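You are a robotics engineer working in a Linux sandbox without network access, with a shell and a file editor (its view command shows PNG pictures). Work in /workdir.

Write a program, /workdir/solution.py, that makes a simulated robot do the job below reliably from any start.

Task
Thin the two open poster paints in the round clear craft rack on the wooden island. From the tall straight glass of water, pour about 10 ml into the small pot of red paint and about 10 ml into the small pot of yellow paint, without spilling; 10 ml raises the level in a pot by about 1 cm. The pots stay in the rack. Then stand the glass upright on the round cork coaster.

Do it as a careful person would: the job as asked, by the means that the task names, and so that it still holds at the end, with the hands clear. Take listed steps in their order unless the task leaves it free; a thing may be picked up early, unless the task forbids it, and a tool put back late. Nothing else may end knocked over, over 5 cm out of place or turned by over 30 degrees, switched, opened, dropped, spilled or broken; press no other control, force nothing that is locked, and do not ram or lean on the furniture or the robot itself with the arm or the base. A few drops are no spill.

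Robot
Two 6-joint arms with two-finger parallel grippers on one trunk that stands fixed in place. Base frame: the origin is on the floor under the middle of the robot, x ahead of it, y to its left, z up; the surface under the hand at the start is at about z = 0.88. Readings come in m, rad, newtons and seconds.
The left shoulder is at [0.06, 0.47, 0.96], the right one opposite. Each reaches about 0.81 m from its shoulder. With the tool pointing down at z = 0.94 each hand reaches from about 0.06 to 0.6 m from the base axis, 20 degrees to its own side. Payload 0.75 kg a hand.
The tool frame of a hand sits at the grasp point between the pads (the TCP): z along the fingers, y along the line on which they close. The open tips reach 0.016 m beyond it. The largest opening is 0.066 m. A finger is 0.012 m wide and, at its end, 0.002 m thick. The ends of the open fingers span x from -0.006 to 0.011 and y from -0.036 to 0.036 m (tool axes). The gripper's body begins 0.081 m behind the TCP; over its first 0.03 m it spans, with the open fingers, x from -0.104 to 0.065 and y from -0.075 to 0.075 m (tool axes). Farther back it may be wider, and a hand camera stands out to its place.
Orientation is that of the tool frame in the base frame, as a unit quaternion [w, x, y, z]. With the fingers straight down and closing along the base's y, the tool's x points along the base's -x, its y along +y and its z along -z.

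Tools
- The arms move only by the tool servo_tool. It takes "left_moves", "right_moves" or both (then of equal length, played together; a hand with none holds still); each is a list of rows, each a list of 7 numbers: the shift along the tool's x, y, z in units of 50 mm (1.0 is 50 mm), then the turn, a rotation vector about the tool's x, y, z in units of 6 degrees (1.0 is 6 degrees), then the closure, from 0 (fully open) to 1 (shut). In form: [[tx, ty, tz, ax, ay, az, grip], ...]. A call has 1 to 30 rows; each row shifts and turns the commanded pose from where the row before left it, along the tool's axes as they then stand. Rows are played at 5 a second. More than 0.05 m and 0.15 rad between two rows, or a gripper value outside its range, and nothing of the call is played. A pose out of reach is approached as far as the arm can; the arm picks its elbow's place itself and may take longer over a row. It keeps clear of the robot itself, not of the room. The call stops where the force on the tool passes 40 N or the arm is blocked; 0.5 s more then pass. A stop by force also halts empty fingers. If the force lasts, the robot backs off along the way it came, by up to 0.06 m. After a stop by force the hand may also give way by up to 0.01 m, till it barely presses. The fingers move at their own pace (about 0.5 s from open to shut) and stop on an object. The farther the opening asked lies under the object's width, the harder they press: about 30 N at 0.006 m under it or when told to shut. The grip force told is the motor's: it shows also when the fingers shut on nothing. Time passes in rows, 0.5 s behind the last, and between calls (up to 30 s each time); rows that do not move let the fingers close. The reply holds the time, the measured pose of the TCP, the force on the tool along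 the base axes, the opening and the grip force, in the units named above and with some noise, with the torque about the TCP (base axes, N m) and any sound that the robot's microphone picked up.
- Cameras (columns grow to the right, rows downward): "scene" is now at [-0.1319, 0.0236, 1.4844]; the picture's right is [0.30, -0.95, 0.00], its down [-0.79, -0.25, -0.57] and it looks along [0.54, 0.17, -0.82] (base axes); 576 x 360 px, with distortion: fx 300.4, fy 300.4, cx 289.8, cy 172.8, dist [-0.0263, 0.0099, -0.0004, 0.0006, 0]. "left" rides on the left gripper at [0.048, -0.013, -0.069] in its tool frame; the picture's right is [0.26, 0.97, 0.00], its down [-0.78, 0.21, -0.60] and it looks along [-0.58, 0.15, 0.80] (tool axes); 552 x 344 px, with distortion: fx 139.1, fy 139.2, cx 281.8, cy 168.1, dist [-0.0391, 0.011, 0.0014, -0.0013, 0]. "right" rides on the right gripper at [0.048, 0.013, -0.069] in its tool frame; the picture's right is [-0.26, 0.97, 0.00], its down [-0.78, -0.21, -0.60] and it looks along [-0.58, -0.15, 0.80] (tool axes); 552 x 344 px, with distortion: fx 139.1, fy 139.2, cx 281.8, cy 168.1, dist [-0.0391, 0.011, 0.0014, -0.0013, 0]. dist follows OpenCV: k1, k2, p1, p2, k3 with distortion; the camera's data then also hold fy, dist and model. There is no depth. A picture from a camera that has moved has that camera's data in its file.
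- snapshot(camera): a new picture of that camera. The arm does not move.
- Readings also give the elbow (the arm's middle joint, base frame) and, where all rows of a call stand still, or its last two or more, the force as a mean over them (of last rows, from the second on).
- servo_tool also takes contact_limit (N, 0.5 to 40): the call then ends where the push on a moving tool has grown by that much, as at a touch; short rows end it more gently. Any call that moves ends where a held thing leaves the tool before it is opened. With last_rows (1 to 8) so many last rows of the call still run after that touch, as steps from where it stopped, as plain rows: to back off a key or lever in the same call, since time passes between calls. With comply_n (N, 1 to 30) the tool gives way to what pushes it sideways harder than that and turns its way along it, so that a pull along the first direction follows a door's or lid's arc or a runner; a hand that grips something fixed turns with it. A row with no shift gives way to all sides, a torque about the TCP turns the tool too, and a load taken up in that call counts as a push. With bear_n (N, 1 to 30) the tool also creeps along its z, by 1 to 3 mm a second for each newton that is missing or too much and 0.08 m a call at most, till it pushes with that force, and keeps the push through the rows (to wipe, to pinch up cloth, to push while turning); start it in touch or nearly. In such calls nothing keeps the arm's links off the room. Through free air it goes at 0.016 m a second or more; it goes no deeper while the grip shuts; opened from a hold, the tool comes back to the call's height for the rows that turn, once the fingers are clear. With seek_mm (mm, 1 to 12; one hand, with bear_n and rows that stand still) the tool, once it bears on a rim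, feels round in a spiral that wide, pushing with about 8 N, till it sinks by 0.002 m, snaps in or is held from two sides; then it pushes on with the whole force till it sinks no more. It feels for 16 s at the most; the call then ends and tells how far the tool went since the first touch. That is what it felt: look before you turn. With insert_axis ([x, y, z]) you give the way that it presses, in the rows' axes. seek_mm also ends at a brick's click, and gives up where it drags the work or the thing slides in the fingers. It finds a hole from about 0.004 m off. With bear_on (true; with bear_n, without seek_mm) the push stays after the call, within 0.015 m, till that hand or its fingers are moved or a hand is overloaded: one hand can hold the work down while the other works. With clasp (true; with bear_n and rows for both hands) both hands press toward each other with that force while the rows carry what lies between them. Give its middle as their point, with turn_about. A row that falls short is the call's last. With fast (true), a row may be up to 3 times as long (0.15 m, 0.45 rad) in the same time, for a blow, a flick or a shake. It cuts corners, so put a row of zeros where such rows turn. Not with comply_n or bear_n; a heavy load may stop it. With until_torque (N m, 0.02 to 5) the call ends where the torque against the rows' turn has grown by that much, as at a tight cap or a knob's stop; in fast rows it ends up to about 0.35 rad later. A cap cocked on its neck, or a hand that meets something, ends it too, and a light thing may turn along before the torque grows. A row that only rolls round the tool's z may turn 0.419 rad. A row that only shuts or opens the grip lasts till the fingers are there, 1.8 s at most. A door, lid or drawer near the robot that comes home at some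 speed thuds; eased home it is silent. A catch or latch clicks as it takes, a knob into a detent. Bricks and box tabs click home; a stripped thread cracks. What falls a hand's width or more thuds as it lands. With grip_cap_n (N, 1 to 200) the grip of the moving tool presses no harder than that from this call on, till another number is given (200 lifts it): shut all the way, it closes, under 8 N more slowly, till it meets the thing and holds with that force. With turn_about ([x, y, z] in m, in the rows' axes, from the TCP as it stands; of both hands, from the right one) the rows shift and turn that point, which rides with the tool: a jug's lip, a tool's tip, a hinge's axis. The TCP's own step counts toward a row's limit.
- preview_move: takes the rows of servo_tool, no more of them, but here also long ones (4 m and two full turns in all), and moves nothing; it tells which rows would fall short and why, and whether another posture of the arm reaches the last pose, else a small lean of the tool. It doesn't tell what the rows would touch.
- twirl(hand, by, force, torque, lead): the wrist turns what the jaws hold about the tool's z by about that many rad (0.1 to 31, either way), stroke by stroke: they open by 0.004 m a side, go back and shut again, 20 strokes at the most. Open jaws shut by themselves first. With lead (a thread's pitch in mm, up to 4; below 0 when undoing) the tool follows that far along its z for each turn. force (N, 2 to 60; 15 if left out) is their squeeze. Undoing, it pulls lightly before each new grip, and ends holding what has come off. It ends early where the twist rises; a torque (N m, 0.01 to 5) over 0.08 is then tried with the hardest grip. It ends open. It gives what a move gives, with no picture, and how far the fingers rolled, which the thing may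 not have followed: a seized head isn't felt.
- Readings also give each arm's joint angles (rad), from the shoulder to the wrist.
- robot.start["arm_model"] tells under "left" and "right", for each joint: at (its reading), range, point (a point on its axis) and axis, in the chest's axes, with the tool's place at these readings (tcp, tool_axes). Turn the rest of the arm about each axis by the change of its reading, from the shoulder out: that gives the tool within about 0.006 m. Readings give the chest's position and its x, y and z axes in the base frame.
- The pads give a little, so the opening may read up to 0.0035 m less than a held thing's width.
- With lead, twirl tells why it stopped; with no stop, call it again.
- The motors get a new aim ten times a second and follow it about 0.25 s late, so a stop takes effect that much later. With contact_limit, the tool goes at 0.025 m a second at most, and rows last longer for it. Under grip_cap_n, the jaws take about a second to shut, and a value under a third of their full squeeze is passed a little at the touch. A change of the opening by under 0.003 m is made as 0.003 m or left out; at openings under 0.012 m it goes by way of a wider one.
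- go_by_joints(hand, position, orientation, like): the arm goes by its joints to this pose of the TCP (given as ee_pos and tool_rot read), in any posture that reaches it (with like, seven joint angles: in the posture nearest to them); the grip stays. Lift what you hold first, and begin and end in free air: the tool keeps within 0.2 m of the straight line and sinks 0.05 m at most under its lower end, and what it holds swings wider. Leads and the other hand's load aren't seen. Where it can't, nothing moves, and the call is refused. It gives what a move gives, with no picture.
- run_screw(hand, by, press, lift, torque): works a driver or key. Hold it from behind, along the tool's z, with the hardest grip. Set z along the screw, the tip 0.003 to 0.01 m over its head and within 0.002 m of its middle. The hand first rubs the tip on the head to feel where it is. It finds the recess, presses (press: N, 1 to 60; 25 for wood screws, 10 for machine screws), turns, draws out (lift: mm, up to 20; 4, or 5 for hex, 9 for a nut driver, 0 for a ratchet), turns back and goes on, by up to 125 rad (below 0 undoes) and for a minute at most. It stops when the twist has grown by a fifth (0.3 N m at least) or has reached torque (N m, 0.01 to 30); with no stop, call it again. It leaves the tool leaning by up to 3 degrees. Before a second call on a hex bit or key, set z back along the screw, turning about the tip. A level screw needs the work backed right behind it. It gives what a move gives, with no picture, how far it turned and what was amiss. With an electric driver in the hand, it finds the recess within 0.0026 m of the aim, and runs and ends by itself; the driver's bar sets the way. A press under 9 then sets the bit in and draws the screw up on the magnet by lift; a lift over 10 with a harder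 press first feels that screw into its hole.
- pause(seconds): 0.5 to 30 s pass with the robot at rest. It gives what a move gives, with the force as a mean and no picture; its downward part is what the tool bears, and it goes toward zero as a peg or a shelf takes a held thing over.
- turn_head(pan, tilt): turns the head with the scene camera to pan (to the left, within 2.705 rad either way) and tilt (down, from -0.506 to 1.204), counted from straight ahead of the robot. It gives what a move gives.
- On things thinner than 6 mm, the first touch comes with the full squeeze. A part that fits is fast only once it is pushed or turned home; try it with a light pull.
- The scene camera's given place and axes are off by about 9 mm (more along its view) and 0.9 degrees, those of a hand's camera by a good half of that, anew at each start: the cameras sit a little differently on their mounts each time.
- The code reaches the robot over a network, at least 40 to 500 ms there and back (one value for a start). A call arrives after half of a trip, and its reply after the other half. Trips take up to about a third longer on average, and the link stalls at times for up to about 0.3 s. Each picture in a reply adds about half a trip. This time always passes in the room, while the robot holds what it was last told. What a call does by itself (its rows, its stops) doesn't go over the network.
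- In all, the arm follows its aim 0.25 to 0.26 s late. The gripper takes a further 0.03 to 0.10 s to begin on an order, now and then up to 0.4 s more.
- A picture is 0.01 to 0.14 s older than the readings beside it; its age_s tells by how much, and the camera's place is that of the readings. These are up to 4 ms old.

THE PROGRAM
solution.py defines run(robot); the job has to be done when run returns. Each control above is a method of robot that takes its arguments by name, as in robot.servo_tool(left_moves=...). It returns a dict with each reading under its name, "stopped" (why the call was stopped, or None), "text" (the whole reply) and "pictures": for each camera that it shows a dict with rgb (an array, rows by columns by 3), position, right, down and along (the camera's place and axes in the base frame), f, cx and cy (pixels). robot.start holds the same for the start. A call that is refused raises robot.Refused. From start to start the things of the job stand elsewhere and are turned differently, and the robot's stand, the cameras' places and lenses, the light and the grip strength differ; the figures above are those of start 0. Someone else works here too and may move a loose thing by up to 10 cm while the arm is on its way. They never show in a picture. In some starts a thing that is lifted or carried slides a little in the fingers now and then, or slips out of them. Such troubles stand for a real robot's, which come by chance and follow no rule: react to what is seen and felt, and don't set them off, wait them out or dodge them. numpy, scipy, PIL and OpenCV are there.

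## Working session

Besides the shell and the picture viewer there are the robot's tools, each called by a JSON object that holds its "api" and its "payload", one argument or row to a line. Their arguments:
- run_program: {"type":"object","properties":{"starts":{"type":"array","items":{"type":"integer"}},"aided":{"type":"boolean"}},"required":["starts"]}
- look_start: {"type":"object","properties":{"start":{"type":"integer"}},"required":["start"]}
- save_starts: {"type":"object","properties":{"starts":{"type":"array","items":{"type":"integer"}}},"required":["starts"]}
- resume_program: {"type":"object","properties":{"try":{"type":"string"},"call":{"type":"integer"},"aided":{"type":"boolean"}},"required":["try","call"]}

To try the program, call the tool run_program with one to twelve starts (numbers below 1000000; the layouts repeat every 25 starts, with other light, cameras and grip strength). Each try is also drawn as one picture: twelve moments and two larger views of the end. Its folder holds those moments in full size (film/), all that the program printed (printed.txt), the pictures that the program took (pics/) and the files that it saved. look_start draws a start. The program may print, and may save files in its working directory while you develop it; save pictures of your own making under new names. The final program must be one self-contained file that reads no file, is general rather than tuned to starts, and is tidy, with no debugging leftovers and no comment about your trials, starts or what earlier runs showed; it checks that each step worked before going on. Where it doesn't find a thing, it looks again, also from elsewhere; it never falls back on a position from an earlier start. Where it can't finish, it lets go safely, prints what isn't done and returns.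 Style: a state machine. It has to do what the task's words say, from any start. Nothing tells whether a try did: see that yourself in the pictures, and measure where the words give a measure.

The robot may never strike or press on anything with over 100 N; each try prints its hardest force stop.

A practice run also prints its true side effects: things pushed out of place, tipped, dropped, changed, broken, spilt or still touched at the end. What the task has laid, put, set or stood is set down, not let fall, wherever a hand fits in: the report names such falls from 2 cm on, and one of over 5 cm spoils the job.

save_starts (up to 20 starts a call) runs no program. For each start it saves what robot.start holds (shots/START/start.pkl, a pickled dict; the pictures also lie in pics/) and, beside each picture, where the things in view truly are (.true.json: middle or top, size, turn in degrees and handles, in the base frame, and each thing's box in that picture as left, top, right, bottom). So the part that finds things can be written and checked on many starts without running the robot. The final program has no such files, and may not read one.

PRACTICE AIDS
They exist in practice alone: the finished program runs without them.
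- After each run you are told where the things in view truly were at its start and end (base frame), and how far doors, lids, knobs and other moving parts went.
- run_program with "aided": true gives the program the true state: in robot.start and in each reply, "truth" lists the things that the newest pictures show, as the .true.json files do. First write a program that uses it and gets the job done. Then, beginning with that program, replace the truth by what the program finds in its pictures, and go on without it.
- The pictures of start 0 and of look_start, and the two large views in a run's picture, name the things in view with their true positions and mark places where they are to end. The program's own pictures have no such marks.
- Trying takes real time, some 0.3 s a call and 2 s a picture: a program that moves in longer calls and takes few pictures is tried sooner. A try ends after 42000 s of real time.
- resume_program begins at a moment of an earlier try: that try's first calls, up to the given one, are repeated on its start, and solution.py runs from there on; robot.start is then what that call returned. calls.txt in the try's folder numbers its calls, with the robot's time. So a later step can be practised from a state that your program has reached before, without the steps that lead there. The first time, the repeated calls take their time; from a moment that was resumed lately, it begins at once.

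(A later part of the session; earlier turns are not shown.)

View /workdir/runs/028_start152/film.png

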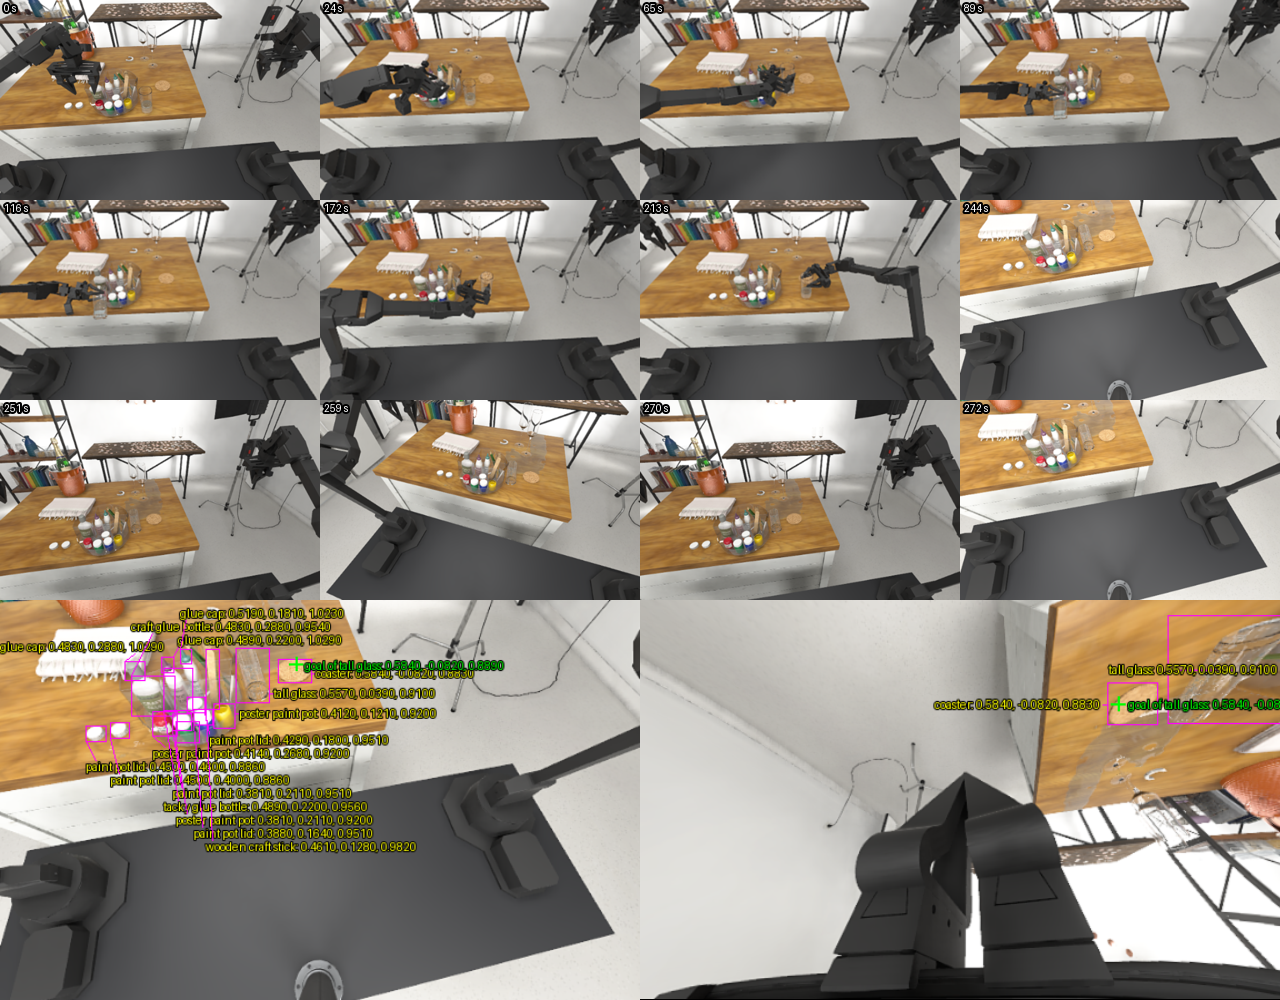

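```bash
cd /workdir/runs && for r in 028_start152 028_start145 028_start149; do echo == $r; grep -E " (hold|STATE|TROUBLE) " $r/say.txt | awk '{ if ($4=="hold") {s=$0; gsub(/[\[\]]/," ",s); split(s,a," "); k=sprintf("%.0f",a[5]); if (k-p>3||p-k>3||a[10]-q>4||q-a[10]>4) print a[1],"hold",a[5],a[6],a[7],"|",a[8],a[9],a[10],a[11]; p=k; q=a[10]} else if ($5!="pour" && $5!="read_level") print $1,$4,$5,$6,$7,$8,$9,$10}' | cut -c1-120 | head -48; done; cat ../dev/src/50_arm.py
```

```text
== 028_start152
0.0 STATE survey     
6.7 STATE choose     
6.7 STATE take     
57.1 hold 36.651 0.426 -11.438 | 56.047 0.495 -11.887 0.635
64.8 STATE choose     
64.8 STATE aim     
125.7 STATE choose     
125.7 STATE stand_aside     
171.7 STATE survey     
189.4 STATE choose     
189.4 STATE take     
222.5 hold 10.934 0.291 -6.734 | 53.952 3.251 -19.011 0.431
222.5 STATE choose     
222.5 STATE stand_aside     
226.4 TROUBLE the right arm was stopped: stopped
226.4 STATE recover     
226.4 TROUBLE the glass is not in the
226.4 STATE recover     
226.4 STATE survey     
243.7 TROUBLE the rack or the standing glass
243.7 STATE recover     
243.7 STATE survey     
253.1 TROUBLE the rack or the standing glass
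253.1 STATE recover     
253.1 STATE survey     
262.6 TROUBLE the rack or the standing glass
262.6 STATE recover     
262.6 STATE survey     
272.1 TROUBLE the rack or the standing glass
272.1 STATE give_up     
272.1 STATE finish     
== 028_start145
0.0 STATE survey     
6.1 STATE choose     
6.1 STATE take     
49.2 hold 37.682 0.628 -12.121 | 56.055 0.421 -11.852 0.603
55.8 STATE choose     
55.8 STATE aim     
122.7 STATE choose     
122.7 STATE aim     
133.4 hold 34.827 -0.634 -18.749 | 54.436 -1.087 -17.843 0.627
159.9 hold 31.018 -1.371 -25.088 | 50.972 -2.546 -26.041 0.558
159.9 TROUBLE the lip is no longer over
159.9 STATE recover     
165.6 STATE choose     
165.6 STATE stand_aside     
207.4 STATE choose     
207.4 STATE take     
207.4 TROUBLE the glass cannot be reached 
207.4 STATE recover     
214.0 STATE survey     
233.5 STATE choose     
233.5 STATE take     
241.2 TROUBLE the glass may have been moved
241.2 STATE recover     
241.2 STATE survey     
249.4 STATE choose     
249.4 STATE take     
284.3 hold 39.681 -0.097 -12.659 | 56.076 -0.534 -11.749 0.56
290.9 STATE choose     
290.9 STATE aim     
305.1 hold 32.628 0.607 -9.638 | 56.098 -0.53 -11.644 0.609
305.1 TROUBLE the glass slid in the fingers
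305.1 STATE recover     
310.9 hold 29.351 0.585 -9.646 | 56.033 -0.488 -11.951 0.617
310.9 STATE choose     
310.9 STATE aim     
313.9 hold 23.552 1.004 -9.388 | 55.757 0.133 -13.19 0.604
313.9 STATE choose     
313.9 STATE stand_aside     
351.8 STATE choose     
351.8 STATE take     
380.8 hold 39.52 0.217 -11.7 | 56.035 -0.321 -11.951 0.554
387.4 STATE choose     
387.4 STATE aim     
443.5 STATE choose     
443.5 STATE set_on_coaster     
459.6 hold 31.023 -0.154 -17.138 | 55.247 0.408 -15.179 0.517
462.8 STATE set_on_coaster     
499.8 STATE finish     
== 028_start149
0.0 STATE survey     
11.3 STATE choose     
11.3 STATE take     
58.9 hold 35.963 -0.541 -12.592 | 56.083 -0.358 -11.72 0.629
65.6 STATE choose     
65.6 STATE aim     
77.5 hold 31.795 -0.049 -18.329 | 55.037 0.783 -15.91 0.674
114.2 STATE choose     
114.2 STATE aim     
125.5 hold 28.669 0.213 -21.97 | 52.897 1.636 -21.955 0.578
125.5 STATE choose     
125.5 STATE stand_aside     
132.4 hold 24.73 -0.049 -22.395 | 51.56 0.513 -24.982 0.588
160.7 STATE choose     
160.7 STATE take     
187.7 hold 36.188 -0.139 -12.647 | 56.015 0.114 -12.045 0.567
194.1 STATE choose     
194.1 STATE aim     
214.3 TROUBLE the glass slid in the fingers
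214.3 STATE recover     
219.8 STATE choose     
219.8 STATE aim     
277.8 STATE choose     
277.8 STATE stand_aside     
311.9 STATE survey     
330.3 STATE choose     
330.3 STATE take     
359.1 hold 37.014 1.317 -12.382 | 56.134 1.615 -11.367 0.592
365.4 STATE choose     
365.4 STATE set_on_coaster     
399.2 STATE finish     
# ---------------------------------------------------------------- moving an arm

TOUCH_FORCE = 6.5  # Newtons upward: more than the joints' friction alone makes of the reading.


class Arm:
    """One arm with its camera.

    The joints are soft and stick: each stays anywhere in a band round its aim and is dragged
    along by the band's edge. Aims are set off by these bands, and the readings correct them.
    """

    def __init__(self, robot, hand):
        self.robot, self.hand = robot, hand
        self.grip, self.drift = 0.0, np.zeros(6)
        self.read(robot.start)
        self.aim = self.q
        seen = View(robot.start["pictures"][hand])
        self.mount = View(seen.picture, (seen.place - self.place) @ self.axes, seen.axes @ self.axes)
        self.fingers, self.calibrated = None, False

    def read(self, reply):
        self.time = reply["t"]
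        self.q = np.delete(np.array(reply[self.hand + "_joint angles"], float), 2)
        self.place, self.axes = forward(self.hand, self.q)[:2]
        self.gap = reply[self.hand + "_finger_gap"]
        self.borne = reply[self.hand + "_ft_force"][2] > TOUCH_FORCE

    def band(self, q):
        """Middle and half width of each joint's band. The shoulder's grow with its load."""
        elbow, tool = outreach(q)
        middle, half = np.zeros(q.shape) + self.drift, np.zeros(q.shape) + [0.0035, 0.007, 0.0065, 0.004, 0.004, 0.005]
        middle[..., 1] += 0.04 * elbow + (0.022 + 0.018 * self.grip) * tool - 0.009
        half[..., 1] += 0.017 * elbow + (0.014 + 0.005 * self.grip) * tool
        return middle, half

    def solve(self, place, axes):
        """The posture for a tool pose that is nearest to the present one."""
        postures = [inverse(self.hand, place, axes, flip)[0] for flip in (1, -1)]
        postures = [self.q + (q - self.q + np.pi) % (2 * np.pi) - np.pi for q in postures]
        return min(postures, key=lambda q: np.abs(q - self.q).sum())

    def play(self, aims):
        """Sends up to 30 aims as rows of the servo tool."""
        before = self.q
        places, axes = forward(self.hand, np.vstack([self.aim, aims]))[:2]
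        shifts = np.einsum("nji,nj->ni", axes[:-1], np.diff(places, axis=0))
        turns = turn_vector(np.swapaxes(axes[:-1], 1, 2) @ axes[1:])
        rows = np.column_stack([shifts / 0.05, turns / (6 * DEG), np.full(len(aims), self.grip)])
        reply = self.robot.servo_tool(**{self.hand + "_moves": rows.tolist()})
        self.read(reply)
        self.aim = self.solve(places[-1], axes[-1])
        note("play", self.hand, len(aims), self.q, (self.q - self.aim) * 1e3, self.gap, reply["stopped"])
        if reply["stopped"]:
            self.aim, self.drift = self.q, np.zeros(6)
            raise Trouble(f"the {self.hand} arm was stopped: {reply['stopped']}")
        middle, half = self.band(self.q)
        place, axes = forward(self.hand, self.aim + middle)[:2]
        if "out of reach" in reply["text"] or norm(self.place - place) > 0.06 or norm(turn_vector(self.axes.T @ axes)) > 0.2:
            self.aim = self.q - middle
            raise Trouble(f"the {self.hand} arm fell short of its aim")
        if not self.borne:
            off, moved = self.q - self.aim - middle, np.sign(self.q - before) * (np.abs(self.q - before) > 0.0025)
            self.drift = np.clip(self.drift + np.where(moved, off + moved * half, off - np.clip(off, -half, half)), -0.06, 0.06)

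    def follow(self, posture_at, pace):
        """Moves along a path given as a function of 0..1, starting and ending gently. Pace 1 is a brisk move.

        Joints that are to move first take up their play.
        """
        q = posture_at(np.linspace(0, 1, 21))
        if ((q[-1] < JOINT_LOW + 0.03) | (q[-1] > JOINT_HIGH - 0.03)).any():
            raise Trouble(f"the {self.hand} arm would run into a joint's stop")
        places, axes = forward(self.hand, q)[:2]
        need = max(norm(np.diff(places, axis=0)).max() / 0.03, np.abs(np.diff(q, axis=0)).max() / 0.13,
                   norm(turn_vector(np.swapaxes(axes[:-1], 1, 2) @ axes[1:])).max() / 0.11) * 20 * 1.5 / pace
        pieces = int(need // 27) + 1
        s = np.linspace(0, 1, max(3, int(np.ceil(need / pieces))) + 1)[1:]
        for piece in range(pieces):
            path = posture_at((piece + s * s * (3 - 2 * s)) / pieces)
            (middle, half), way = self.band(path), path[-1] - self.q
            aims = np.where(np.abs(way) > 0.002, path - middle + np.sign(way) * half,
                            path - self.q + self.aim - middle + self.band(self.q)[0])
            first = min(int(norm(np.diff(forward(self.hand, np.stack([self.aim, aims[0]]))[0], axis=0))[0] / 0.03), 3)
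            self.play(np.vstack([np.linspace(self.aim, aims[0], first + 2)[1:-1], aims]))

    def travel(self, route, pace=1.0):
        """Goes through postures on straight lines in joint space."""
        for goal in route:
            start = self.q
            self.follow(lambda s: start + np.outer(s, goal - start), pace)
            if np.abs(self.q - goal).max() > 0.4:
                raise Trouble(f"the {self.hand} wrist took another posture than planned")

    def glide(self, place, axes, pace=0.3):
        """Moves the tool to a pose on a straight line."""
        start, start_axes, rotation = self.place, self.axes, turn_vector(self.axes.T @ axes)
        self.follow(lambda shares: np.array([self.solve(start + s * (place - start), start_axes @ turn(s * rotation))
                                             for s in shares]), pace)

    def settle(self, place, axes, tries=3, pace=0.3):
        """Glides to a pose and corrects what the joints leave over."""
        for _ in range(tries):
            if norm(self.place - place) < 0.0015 and norm(turn_vector(self.axes.T @ axes)) < 0.015:
                break
            self.glide(place, axes, pace)

    def aimed_axes(self):
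        """The tool's axes as they would be if the last joint stood at its aim."""
        return forward(self.hand, np.r_[self.q[:5], self.aim[5]])[1]

    def roll(self, angles):
        """Turns the last joint alone through angles, one for each row, counted from its aim."""
        self.play(self.aim + np.outer(angles, [0, 0, 0, 0, 0, SIDE[self.hand]]))

    def relax(self):
        """Sets the aims to the middle of their bands, so that the joints do not creep."""
        self.play(np.r_[(self.q - self.band(self.q)[0])[:5], self.aim[5]][None])

    def set_grip(self, closure):
        self.grip = closure
        self.play(np.tile(self.aim, (4, 1)))

    def in_tool(self, view):
        return View(view.picture, self.mount.place, self.mount.axes)

    def look(self):
        """A new picture of the hand's camera. The first one, with open fingers, corrects the camera's mount."""
        picture = self.robot.snapshot(camera=self.hand)["pictures"][self.hand]
        if not self.calibrated:
            self.mount, self.calibrated = fit_mount(View(picture, self.mount.place, self.mount.axes)), True
            self.fingers = finger_mask(self.mount)
            note("mount", self.hand, self.mount.place * 1e3)
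        return View(picture, self.place + self.axes @ self.mount.place, self.mount.axes @ self.axes.T, self.fingers)
```

```bash
cd /workdir/dev && cat src/40_plan.py
```

```text
# ---------------------------------------------------------------- planning

GRIP_PITCH, GRIP_UNDER_RIM, GRIP_DEPTH = 12 * DEG, 0.04, 0.003
POUR_TILT, READY_TILT, CARRY_TILT, HOVER_TILT = 77 * DEG, 62 * DEG, 58 * DEG, 55 * DEG
LIP_BACK = 0.006
HOVER_UP, LIFT, STAND_OFF = 0.12, 0.1, 0.07
ROUTE_MARGIN, MOST_TWIST, AXES_ERROR = 0.045, 0.4, 3 * DEG

Hold = namedtuple("Hold", "rim axis")
Hold.__doc__ = "The middle of the glass's rim and the glass's axis, in the tool's frame."
Stance = namedtuple("Stance", "azimuth flip before above score")
Stance.__doc__ = "A way to take or set down the glass, with the postures at the stand-off and over the spot."
Pour = namedtuple("Pour", "azimuth spin height flip hover score")
Pour.__doc__ = "A way to pour: where the glass points, how it is spun on its axis, the lip's height over the pot."

_GRIP_AXES = side_grip_axes(0.0, GRIP_PITCH)
USUAL_HOLD = Hold(_GRIP_AXES.T @ [-GRIP_DEPTH, 0, GRIP_UNDER_RIM], _GRIP_AXES.T @ UP)


def slid(before, now):
    return norm(now.rim - before.rim) > 0.003 or angle_between(now.axis, before.axis) > 4 * DEG


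def fit_to_carry(hold):
    return hold.rim @ hold.axis > 0.02


def fit_to_pour(hold):
    """Whether the glass still sits in the fingers nearly as it is meant to."""
    under_rim = hold.rim @ hold.axis
    return (angle_between(hold.axis, USUAL_HOLD.axis) < 10 * DEG and 0.03 < under_rim < 0.052
            and norm(across(hold.rim, hold.axis) - across(USUAL_HOLD.rim, USUAL_HOLD.axis)) < 0.01)


def hand_points(hand, closed_by=0.0):
    """Points on the fingers, the gripper's body, the camera and its bracket, in the tool's frame."""
    fingers = ((16, -1, 9, 36), (5, -5, 11, 39), (-5, -9, 13, 43), (-20, -14, 17, 50), (-33, -19, 25, 56),
               (-45, -23, 24, 58), (-60, -20, 18, 58))
    points = [(x, s * (y - closed_by), z) for z, x0, x1, y in fingers for x in (x0, x1) for s in (1, -1)]
    points += [(x, y, z) for x in (-17, 15) for y in (-75, 75) for z in (-72, -95)]
    points += [(x, 13 * SIDE[hand] + y, z) for x, z in ((52, -60), (63, -72)) for y in (-10, 10)]
    points += [(x, y, z) for x, z in ((-105, -108), (-99, -90), (-75, -130), (-60, -85)) for y in (-28, 0, 28)]
    return np.array(points) * 1e-3


def glass_points(hold):
    depths = (0.0, 0.012, 0.024, 0.036, 0.048, 0.06, 0.075, 0.1, GLASS_HEIGHT)
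    return np.vstack([circle(hold.rim - d * hold.axis, hold.axis, GLASS_RADIUS, 20)[0] for d in depths])


def post_distance(points, centre, radius, top):
    """Distance from an upright cylinder that stands on the table."""
    out, over = norm(points[..., :2] - centre[:2]) - radius, points[..., 2] - top
    return np.hypot(np.maximum(out, 0), np.maximum(over, 0)) + np.minimum(np.maximum(out, over), 0)


class World:
    """Where the things were last seen. Pots are given by their mouths, the glass by its foot.

    The head's camera and each arm have errors of their own, so `shift` moves everything
    together to where a hand's camera finds one of the things.
    """

    def __init__(self, pots, rack_yaw):
        self.pots, self.glass, self.coaster = pots, None, None
        self.rack_axes = about(2, rack_yaw)
        self.pivot = at_height(pots["yellow"] - self.rack_axes @ RACK_YELLOW, TABLE)
        self.offset = np.zeros(3)

    def shift(self, by):
        self.offset, self.pivot = self.offset + by, self.pivot + by
        self.pots = {colour: pot + by for colour, pot in self.pots.items()}
        self.glass, self.coaster = (None if thing is None else thing + by for thing in (self.glass, self.coaster))

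    def distance(self, points, without=()):
        """Distance from the nearest obstacle. What lies beyond the things of the job counts as one."""
        points = points - self.offset[2] * UP
        x, y, z = np.moveaxis(points, -1, 0)
        far = 0.1 + max(thing[0] for thing in (self.pivot, self.glass, self.coaster) if thing is not None)
        before_divider = RACK_DIVIDER - (points - self.pivot) @ self.rack_axes[:, 0]
        parts = [z - TABLE,
                 np.maximum(z - TRUNK_TOP, x - self.offset[0] - TRUNK_FRONT),
                 np.maximum(z - LOOSE_LID_TOP, self.pivot[1] + RACK_RADIUS + 0.02 - y),
                 np.maximum(z - TALL_THINGS_TOP, far - x),
                 post_distance(points, self.pivot, RACK_RADIUS, RACK_FRONT_TOP),
                 np.maximum(post_distance(points, self.pivot, RACK_RADIUS, RACK_WALL_TOP), before_divider),
                 np.maximum(post_distance(points, self.pivot, RACK_RADIUS + 0.004, RACK_CONTENTS_TOP),
                            before_divider + 0.01)]
        parts += [post_distance(points, self.pivot + self.rack_axes @ lid, POT_RADIUS, LID_TOP) for lid in RACK_LIDS]
        parts += [post_distance(points, pot, POT_BORE, POT_TOP) for colour, pot in self.pots.items()
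                  if colour not in without]
        if self.glass is not None and "glass" not in without:
            parts.append(post_distance(points, self.glass, GLASS_RADIUS, TABLE + GLASS_HEIGHT))
        return np.min(parts, 0)

    def clearance(self, hand, q, hold=None, without=()):
        """Least distance of the arm, and of the glass if it is held, from the obstacles."""
        place, axes, wrist, elbow = forward(hand, q)
        points = hand_points(hand) if hold is None else np.vstack([hand_points(hand, 3), glass_points(hold)])
        tool = self.distance(place[..., None, :] + points @ np.swapaxes(axes, -1, -2), without) - AXES_ERROR * norm(points)
        spine = [wrist + f * (place - wrist) for f in (0.35, 0.18)]
        spine += [wrist + f * (elbow - wrist) for f in (0.0, 0.15, 0.3, 0.5, 0.75)]
        return np.minimum(tool.min(-1), self.distance(np.stack(spine, -2), without).min(-1) - 0.04)


def glass_frame(hold):
    """Axes of the held glass in the tool's frame: z along the glass, x the way the fingers point."""
    ahead = unit(across(UP, hold.axis))
    return np.column_stack([ahead, np.cross(hold.axis, ahead), hold.axis])


def standing_pose(hold, foot, azimuth):
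    """Tool pose that has the held glass upright with its foot at a given place."""
    axes = about(2, azimuth) @ glass_frame(hold).T
    return foot + GLASS_HEIGHT * UP - axes @ hold.rim, axes


def stand_off(place, azimuth, distance):
    """A place on the slightly falling line along which the fingers come to the glass."""
    return place + distance * (0.45 * UP - heading(azimuth))


def pouring_pose(hold, mouth, azimuth, spin, height, up=UP):
    """Tool pose that has the glass at the tilt for pouring, its lip over the near half of a pot's mouth."""
    swing = turn_onto(UP, up) @ about(2, azimuth)
    tipped = swing @ about(1, POUR_TILT)
    rim = mouth + np.multiply.outer(height, up) - LIP_BACK * swing[..., 0] - GLASS_RADIUS * tipped[..., 0]
    axes = tipped @ about(2, spin) @ glass_frame(hold).T
    return rim - axes @ hold.rim, axes


def tilt_of(hold, axes, up=UP):
    return angle_between(axes @ hold.axis, up)


def twist_of(hold, axes):
    """The share of the glass's weight that tries to swing it about the line between the pads."""
    return np.abs((np.cross(axes @ hold.axis, UP) * axes[..., 1]).sum(-1))


def roll_for(hold, axes, tilt, up=UP):
    """The least roll about the tool's z that gives the glass a tilt."""
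    a, u = hold.axis, up @ axes
    rolled = np.arctan2(u[..., 0] * a[1] - u[..., 1] * a[0], u[..., 0] * a[0] + u[..., 1] * a[1])
    cosine = (np.cos(tilt) - a[2] * u[..., 2]) / (norm(a[:2]) * norm(u[..., :2]))
    return np.sign(rolled) * np.arccos(np.clip(cosine, -1, 1)) - rolled


def tilted(hold, axes, tilt, up=UP):
    return axes @ about(2, roll_for(hold, axes, tilt, up))


def raised(hand, hold, place, axes, height):
    """A place on the way up from a pouring pose: straight up, then also back, which keeps the pot in the picture."""
    if height <= 0.02:
        return place + height * UP
    back = 0.5 * unit(across(axes[..., 2], UP)) + 0.3 * unit(across(axes @ hold.axis, UP))
    return drawn_in(hand, place + height * UP - (height - 0.02) * back, axes)


def past_finger(hand, place, axes, point):
    """How far a point lies on the open side of the lower finger's edge, as the hand's camera sees it."""
    eye, local = camera_place(hand), np.einsum("...i,...ij->...j", point - place, axes)
    local[..., 1], side = np.abs(local[..., 1]), np.sign(local[..., 1:2])
    eye = eye * np.concatenate([np.ones_like(side), side, np.ones_like(side)], -1)
    return ((local - eye) * unit(np.cross([0.024, 0.055, -0.045] - eye, [0.009, 0.033, 0.016] - eye))).sum(-1)


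def plan_pours(world, hand, hold, colour):
    """The ways in which a hand can pour into a pot, the best first. The camera, which sits off centre, is on the low side."""
    spins, heights = SIDE[hand] * np.arange(70, 91, 5) * DEG, np.arange(0.012, 0.031, 0.003)
    azimuth, spin, height, flip = grid(np.arange(-120, 121, 4) * DEG, spins, heights, (1, -1)).T
    mouth = world.pots[colour]
    place, axes = pouring_pose(hold, mouth, azimuth, spin, height)
    poses = ((0, READY_TILT), (0, POUR_TILT), (0, POUR_TILT + 4 * DEG), (0.04, READY_TILT), (HOVER_UP, HOVER_TILT))
    q, spare = inverse(hand, np.stack([raised(hand, hold, place, axes, rise) for rise, _ in poses]),
                       np.stack([tilted(hold, axes, tilt) for _, tilt in poses]), flip)
    shown = past_finger(hand, place, tilted(hold, axes, READY_TILT), mouth)
    usable = np.flatnonzero(handy(q, spare).all(0) & (np.abs(q - q[0]) < 1).all((0, 2)) & (shown > 0.008))
    q, spare, place, axes, shown = q[:, usable], spare[0, usable], place[usable], axes[usable], shown[usable]
    room = world.clearance(hand, q, hold, without=(colour, "glass"))
    room = np.minimum(room[:4].min(0), room[4] - 0.02)
    score = (np.minimum(room, 0.003) - 0.4 * (height[usable] - 0.012) + 0.007 - 0.008 * twist_of(hold, axes)
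             - 0.3 * np.maximum(0.018 - shown, 0) - 0.1 * np.maximum(0.06 - spare, 0)
             - 0.1 * np.maximum(outreach(q[0])[1] - 0.63, 0) - 0.005 * np.maximum(0.6 - np.abs(q[0, :, 4]), 0))
    ways = [Pour(azimuth[i], spin[i], height[i], flip[i], hover, s)
            for i, hover, s, r in zip(usable, q[4], score, room) if r > 0]
    return sorted(ways, key=lambda way: -way.score)


def plan_stances(world, hand, hold, foot):
    """The ways in which a hand can take the glass from a spot or set it down there, the best first."""
    azimuth, flip = grid(np.arange(-120, 121, 5) * DEG, (1, -1)).T
    place, axes = standing_pose(hold, foot, azimuth)
    places = np.stack([place, stand_off(place, azimuth, STAND_OFF), place + LIFT * UP])
    q, spare = inverse(hand, places, np.stack([axes] * 3), flip)
    usable = np.flatnonzero(handy(q, spare).all(0) & (np.abs(q - q[0]) < 1).all((0, 2)))
    room = world.clearance(hand, q[:, usable], without=("glass",)).min(0) + 0.005
    score = (np.minimum(room, 0.024) + 0.3 * np.clip(room - 0.024, 0, 0.02) - 0.02 * np.maximum(0.6 - np.abs(q[0, usable, 4]), 0)
             - 0.1 * np.maximum(0.06 - spare[0, usable], 0))
    ways = [Stance(azimuth[i], flip[i], q[1, i], q[2, i], s) for i, s, r in zip(usable, score, room) if r > 0.006]
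    return sorted(ways, key=lambda way: -way.score)


def effort(a, b):
    """How long the way between two postures is. Bending the wrist over to its other side counts extra."""
    return norm((a - b) * [1.5, 1.5, 1.0, 0.6, 0.8, 0.5]) + 1.0 * (a[..., 4] * b[..., 4] < 0)


def same_winding(a, b):
    """Whether the wrist gets from one posture to the other without turning the glass over."""
    return abs(a[3] + a[5] - b[3] - b[5]) < np.pi


def plan_route(worlds, hand, hold, start, goal):
    """Postures that lead from start to goal on straight lines in joint space, clear in each of the worlds, or None."""
    def room(q):
        return np.min([world.clearance(hand, q, hold) for world in worlds], 0)

    ends = np.stack([start, goal])
    end_places, end_room = forward(hand, ends)[0], room(ends)
    if hold is not None:
        end_axes = forward(hand, ends)[1]
        most_tilt = max(CARRY_TILT, tilt_of(hold, end_axes).max() + DEG)
        most_twist = max(MOST_TWIST, twist_of(hold, end_axes).max() + 0.03)

    def free(a, b):
        a, b = np.broadcast_arrays(np.atleast_2d(a), np.atleast_2d(b))
        q = a[:, None] + np.linspace(0, 1, 22)[1:-1, None] * (b - a)[:, None]
        places, axes = forward(hand, q)[:2]
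        ok = np.ones(len(q), bool)
        if hold is not None:
            ok = ((tilt_of(hold, axes) < most_tilt) & (twist_of(hold, axes) < most_twist)).all(1)
        near_ends = (end_room - 0.008 + 0.2 * norm(places[ok][:, :, None] - end_places)).min(-1)
        ok[ok] = (room(q[ok]) > np.minimum(near_ends, ROUTE_MARGIN)).all(1)
        return ok

    if free(start, goal)[0]:
        return [goal]
    rng = np.random.default_rng(0)
    for spread in (0.12, 0.25, 0.5):
        vias = start + rng.uniform(-0.1, 1.1, (1000, 1)) * (goal - start) + spread * rng.normal(size=(1000, 6))
        vias -= [0, 0.15, 0.1, 0, 0, 0]
        vias = vias[((vias > JOINT_LOW + 0.15) & (vias < JOINT_HIGH - 0.15)).all(1)
                    & (vias[:, 2] > 0.95) & (vias[:, 2] < 2.5) & (np.abs(vias[:, 4]) > 0.25)]
        if hold is not None:
            axes = forward(hand, vias)[1]
            vias = vias[(tilt_of(hold, axes) < most_tilt) & (twist_of(hold, axes) < most_twist)]
        vias = vias[room(vias) > ROUTE_MARGIN]
        vias = vias[np.argsort(effort(start, vias) + effort(vias, goal))[:100]]
        out, home = free(start, vias), free(vias, goal)
        if (out & home).any():
            return [vias[out & home][0], goal]
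        for via in vias[out][:6]:
            onward = vias[home][free(via, vias[home])]
            if len(onward):
                return [via, onward[0], goal]
    return None
```

```bash
cd /workdir/runs && for r in 024_start109 027_start127; do echo == $r; grep -n "TROUBLE the .* left the tool\|TROUBLE the glass is not in" $r/say.txt | head -5 | cut -c1-120; for n in $(grep -n "play.*left the tool" $r/say.txt | cut -d: -f1); do sed -n "$((n-9)),$((n))p" $r/say.txt | cut -c1-170; echo; done; done; grep -c "" /dev/null; for d in 02[4-8]_start*; do python3 - $d <<'EOF'
import sys,re
d=sys.argv[1]; p=None; out=[]
try: f=open(d+'/say.txt')
except: sys.exit()
st=''
for l in f:
    w=l.replace('[',' ').replace(']',' ').split()
    if len(w)<5: continue
    if w[3]=='STATE':
        st=w[4]
        if st=='take': p=None
    if w[3]=='hold':
        h=[float(x) for x in w[4:10]]
        if p and (abs(h[0]-p[0])>3 or abs(h[2]-p[2])>4): out.append('%s@%s:%.0f>%.0f,%.0f>%.0f'%(st[:5],w[0],p[0],h[0],p[2],h[2]))
        p=h
    if 'left the tool' in l and w[3]=='play': out.append('OUT@'+w[0])
if out: print(d,' '.join(out))
EOF
done
```

```text
== 024_start109
44:  65.5  167 #78 TROUBLE the right arm was stopped: stopped in row 8 (right hand): the held thing left the tool; the c
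46:  65.5  167 #80 TROUBLE the glass is not in the fingers
  52.6   98 #61 hold [ 38.586  -1.489 -10.541] [ 55.979   0.283 -12.208] 0.464
  55.8  102 #63 play right 5 [0.333 0.316 1.894 1.747 0.963 0.953] [ 0.127 42.249 12.948  2.355  1.453 -6.885] 0.059 None
  55.8  104 #66 hold [ 38.454  -1.15  -10.83 ] [ 55.897   0.604 -12.567] 0.464
  60.4  111 #68 play right 13 [0.332 0.194 1.791 1.583 0.942 1.229] [-0.873 41.902 12.603 -0.451  2.213 -7.633] 0.059 None
  60.4  114 #71 hold [ 38.348  -1.031 -10.905] [ 56.      0.623 -12.099] 0.534
  60.4  114 #72 STATE choose
  60.4  114 #73 STATE stand_aside
  60.4  114 #74 relay [ 0.333 -0.134  0.876] 0.023 74
  60.4  115 #75 route right [0.332 0.194 1.791 1.583 0.942 1.229] [array([ 0.326, -0.   ,  1.948,  1.393,  1.19 ,  1.153]), array([0.434, 0.084, 1.915, 1.44 , 1.327, 1.16
  65.5  167 #77 play right 8 [ 0.321 -0.007  1.941  1.4    1.192  1.15 ] [ 0.767 25.683 -7.523  6.56  -3.374 -0.814] 0.0 stopped in row 8 (right hand): the held thing lef

== 027_start127
340: 315.0 1977 #602 TROUBLE the right arm was stopped: stopped in row 12 (right hand): the held thing left the tool; th
342: 315.0 1977 #604 TROUBLE the glass is not in the fingers 
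486: 429.4 4100 #841 TROUBLE the right arm was stopped: stopped in row 12 (right hand): the held thing left the tool; th
488: 429.4 4100 #843 TROUBLE the glass is not in the fingers 
 302.5 1871 #582 rim [ 416.232   21.744 1040.266] [ 2.447 -3.408] 0.536 True
 302.5 1871 #583 aside [-6.819  0.994 16.94 ]
 305.4 1875 #585 play right 6 [0.752 0.485 1.669 2.03  0.738 0.918] [ -6.649  -0.262   7.013 -21.774   1.222  -0.554] 0.066 None
 305.4 1879 #588 rim [ 414.987   22.184 1039.934] [ 2.437 -3.176] 0.567 True
 305.4 1879 #589 aside [-1.257 -1.401 -2.731]
 309.4 1887 #591 play right 4 [0.756 0.487 1.663 2.035 0.733 0.918] [ -2.649   1.738   1.013 -16.774  -3.778  -0.554] 0.059 None
 309.4 1889 #594 hold [ 37.262   0.979 -10.907] [ 56.139   0.653 -11.437] 0.559
 311.4 1895 #596 play right 5 [0.756 0.457 1.653 1.97  0.705 0.995] [ -2.649  57.293  14.478  -4.998  -4.163 -14.934] 0.059 None
 311.4 1899 #599 hold [ 37.273   1.005 -11.113] [ 56.081   0.622 -11.721] 0.566
 315.0 1977 #601 play right 14 [0.759 0.344 1.56  1.742 0.649 1.29 ] [  0.351  47.504  26.292  19.946  -3.075 -43.072] 0.0 stopped in row 12 (right hand): the held thing 

 414.6 3887 #825 cycle yellow 82.6 0.0 0.998 1.057 10.532 78.434 66.089 [ 0.299 -0.042  3.062]
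 416.4 3950 #827 play right 4 [0.799 0.791 1.072 1.473 1.03  2.512] [ 0.129 19.859  0.782 -6.18  -2.842 -3.697] 0.059 None
 418.2 3984 #829 play right 6 [0.799 0.763 1.019 1.419 1.038 2.606] [  0.129  52.695  -1.102 -10.965  -3.805  -6.188] 0.059 None
 420.8 4018 #831 play right 10 [0.75  0.522 1.187 1.386 1.094 2.506] [  1.689  40.293   0.42   -2.756  -9.032 -12.029] 0.059 None
 420.8 4018 #832 STATE choose
 420.8 4018 #833 STATE set_on_coaster
 420.8 4019 #834 route right [0.75  0.522 1.187 1.386 1.094 2.506] [array([0.68 , 0.437, 1.172, 1.411, 1.039, 2.407]), array([0.509, 0.474, 1.189, 1.413, 1.108, 2.033]), 
 423.7 4025 #836 play right 6 [0.679 0.442 1.169 1.417 1.047 2.41 ] [ 0.242 43.8   10.663 -4.276  7.406 -9.046] 0.059 None
 426.1 4030 #838 play right 9 [0.51  0.466 1.19  1.41  1.108 2.046] [ 0.954 -5.949 -1.358  0.513 -0.925  4.181] 0.058 None
 429.4 4100 #840 play right 12 [0.426 0.529 1.147 1.396 0.798 1.614] [ -0.186 -11.698  10.628  13.641  15.716   0.87 ] 0.0 stopped in row 12 (right hand): the held thing 

0
024_start102 aim@208.0:38>34,-15>-22
024_start106 take@39.8:39>9,-18>-14 take@39.8:9>39,-14>-19
024_start109 OUT@65.5
024_start111 take@46.8:38>-3,-9>-0 take@46.8:-3>38,-0>-9 recov@53.2:38>16,-9>-7
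024_start113 set_o@460.9:40>37,-14>-21
024_start115 take@54.6:39>11,-11>-8 stand@59.4:11>-1,-8>-4 stand@244.1:31>27,-24>-24 aim@325.2:37>35,-13>-18 aim@407.8:35>32,-18>-22
025_start107 take@45.6:39>19,-14>-12
025_start119 take@35.5:38>15,-12>-8 set_o@76.9:12>-1,-13>-14
026_start101 take@345.2:39>21,-12>-11
026_start107 aim@76.9:39>36,-11>-9
026_start117 aim@149.1:35>34,-12>-17 aim@154.1:34>32,-17>-22 stand@173.3:32>28,-21>-21
026_start119 read_@140.3:39>38,-13>-17 set_o@165.7:38>32,-17>-20
027_start124 aim@73.5:39>37,-15>-21 aim@249.8:39>34,-19>-27 stand@390.9:35>34,-11>-15 take@473.7:38>34,-11>-14
027_start125 take@52.1:37>14,-12>-9 recov@124.8:37>34,-12>-16
027_start127 aim@69.5:37>35,-15>-19 aim@183.8:39>37,-13>-18 OUT@315.0 OUT@429.4
027_start130 stand@183.3:33>30,-19>-22 recov@345.5:36>27,-8>-4 set_o@366.8:27>22,-4>-2
027_start131 OUT@51.2
027_start136 aim@130.6:37>34,-15>-21
027_start138 aim@146.2:39>37,-10>-14 read_@333.6:39>37,-12>-19
027_start139 stand@146.0:38>31,-13>-19 set_o@319.2:41>39,-12>-17
028_start145 aim@133.4:37>35,-13>-19 read_@159.9:34>31,-19>-25 aim@305.1:39>33,-13>-10 recov@310.9:33>29,-10>-10 aim@313.9:29>24,-10>-9 aim@395.1:39>37,-12>-16 set_o@459.6:37>31,-17>-17
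028_start147 stand@135.2:35>29,-16>-22
028_start149 aim@77.5:36>32,-13>-18 aim@125.5:32>29,-19>-22 stand@132.4:29>25,-22>-22
028_start152 take@222.5:37>11,-10>-7 OUT@226.4
028_start155 aim@77.3:39>37,-11>-16 set_o@323.8:34>28,-15>-25 set_o@327.9:28>25,-25>-27
```

```bash
cd /workdir/dev && cat seq1.py && python seq1.py 200 0.06 028_start141:r 028_start141:y
```

```text
# seq1 RUN colour : all gauge frames of one pot, top view, wide
__name__="lib"; exec(open("/workdir/dev/gtest.py").read())
ims=[]; n=int(sys.argv[1]); half=float(sys.argv[2])
for a in sys.argv[3:]:
    run,c=a.split(':')[:2]; k=int(a.split(':')[2]) if a.count(':')>1 else 6
    G=[f for f in wet(run) if f['kind']=='gauge' and f['cy'] and f['cy'][1][0]==c]
    for f in (G[:1]*k+G)[-k:]:
        im=topview(f['v'],f['m'],f['ax'],n,half)[0]; t='%s %.1f d%.1f s%.2f g%.1f'%(run[9:],f['cy'][2],f['cy'][3],f['cy'][5],f['cy'][6])
        cv2.putText(im,t,(2,14),0,.5,(255,255,255),3); cv2.putText(im,t,(2,14),0,.5,(0,0,0),1); ims.append(im)
tile(ims,k)
```

View /workdir/dev/s.png

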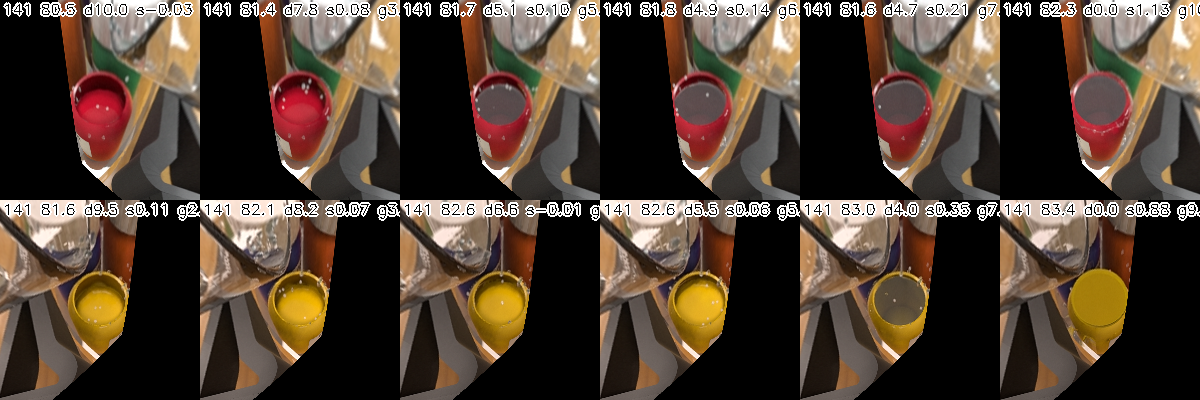

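```bash
cd /workdir/dev && cat pots.py && python pots.py 028 160 2
```

```text
# pots RUNPREFIX : first, last-but-two.. last gauge frames for each pot
__name__="lib"; exec(open("/workdir/dev/gtest.py").read())
n=int(sys.argv[2]) if len(sys.argv)>2 else 190; k=int(sys.argv[3]) if len(sys.argv)>3 else 3; ims=[]
for r in sorted(glob.glob('/workdir/runs/%s*/log.pkl'%sys.argv[1])):
    run=r.split('/')[-2]; F=[f for f in wet(run) if f['kind']=='gauge' and f['cy']]
    for c in('red','yellow'):
        G=[f for f in F if f['cy'][1]==c]
        for f in (G[:1]+(G[:1]*k+G)[-k:] if G else [None]*(k+1)):
            if f is None: ims.append(np.zeros((n,n,3),np.uint8)); continue
            im=topview(f['v'],f['m'],f['ax'],n,0.032)[0]; cv2.putText(im,'%s %.1f %.1f'%(run[9:],f['cy'][3],f['cy'][6]),(2,14),0,.5,(255,255,255),2); cv2.putText(im,'%s %.1f %.1f'%(run[9:],f['cy'][3],f['cy'][6]),(2,14),0,.5,(0,0,0),1); ims.append(im)
tile(ims,2*k+2)
```

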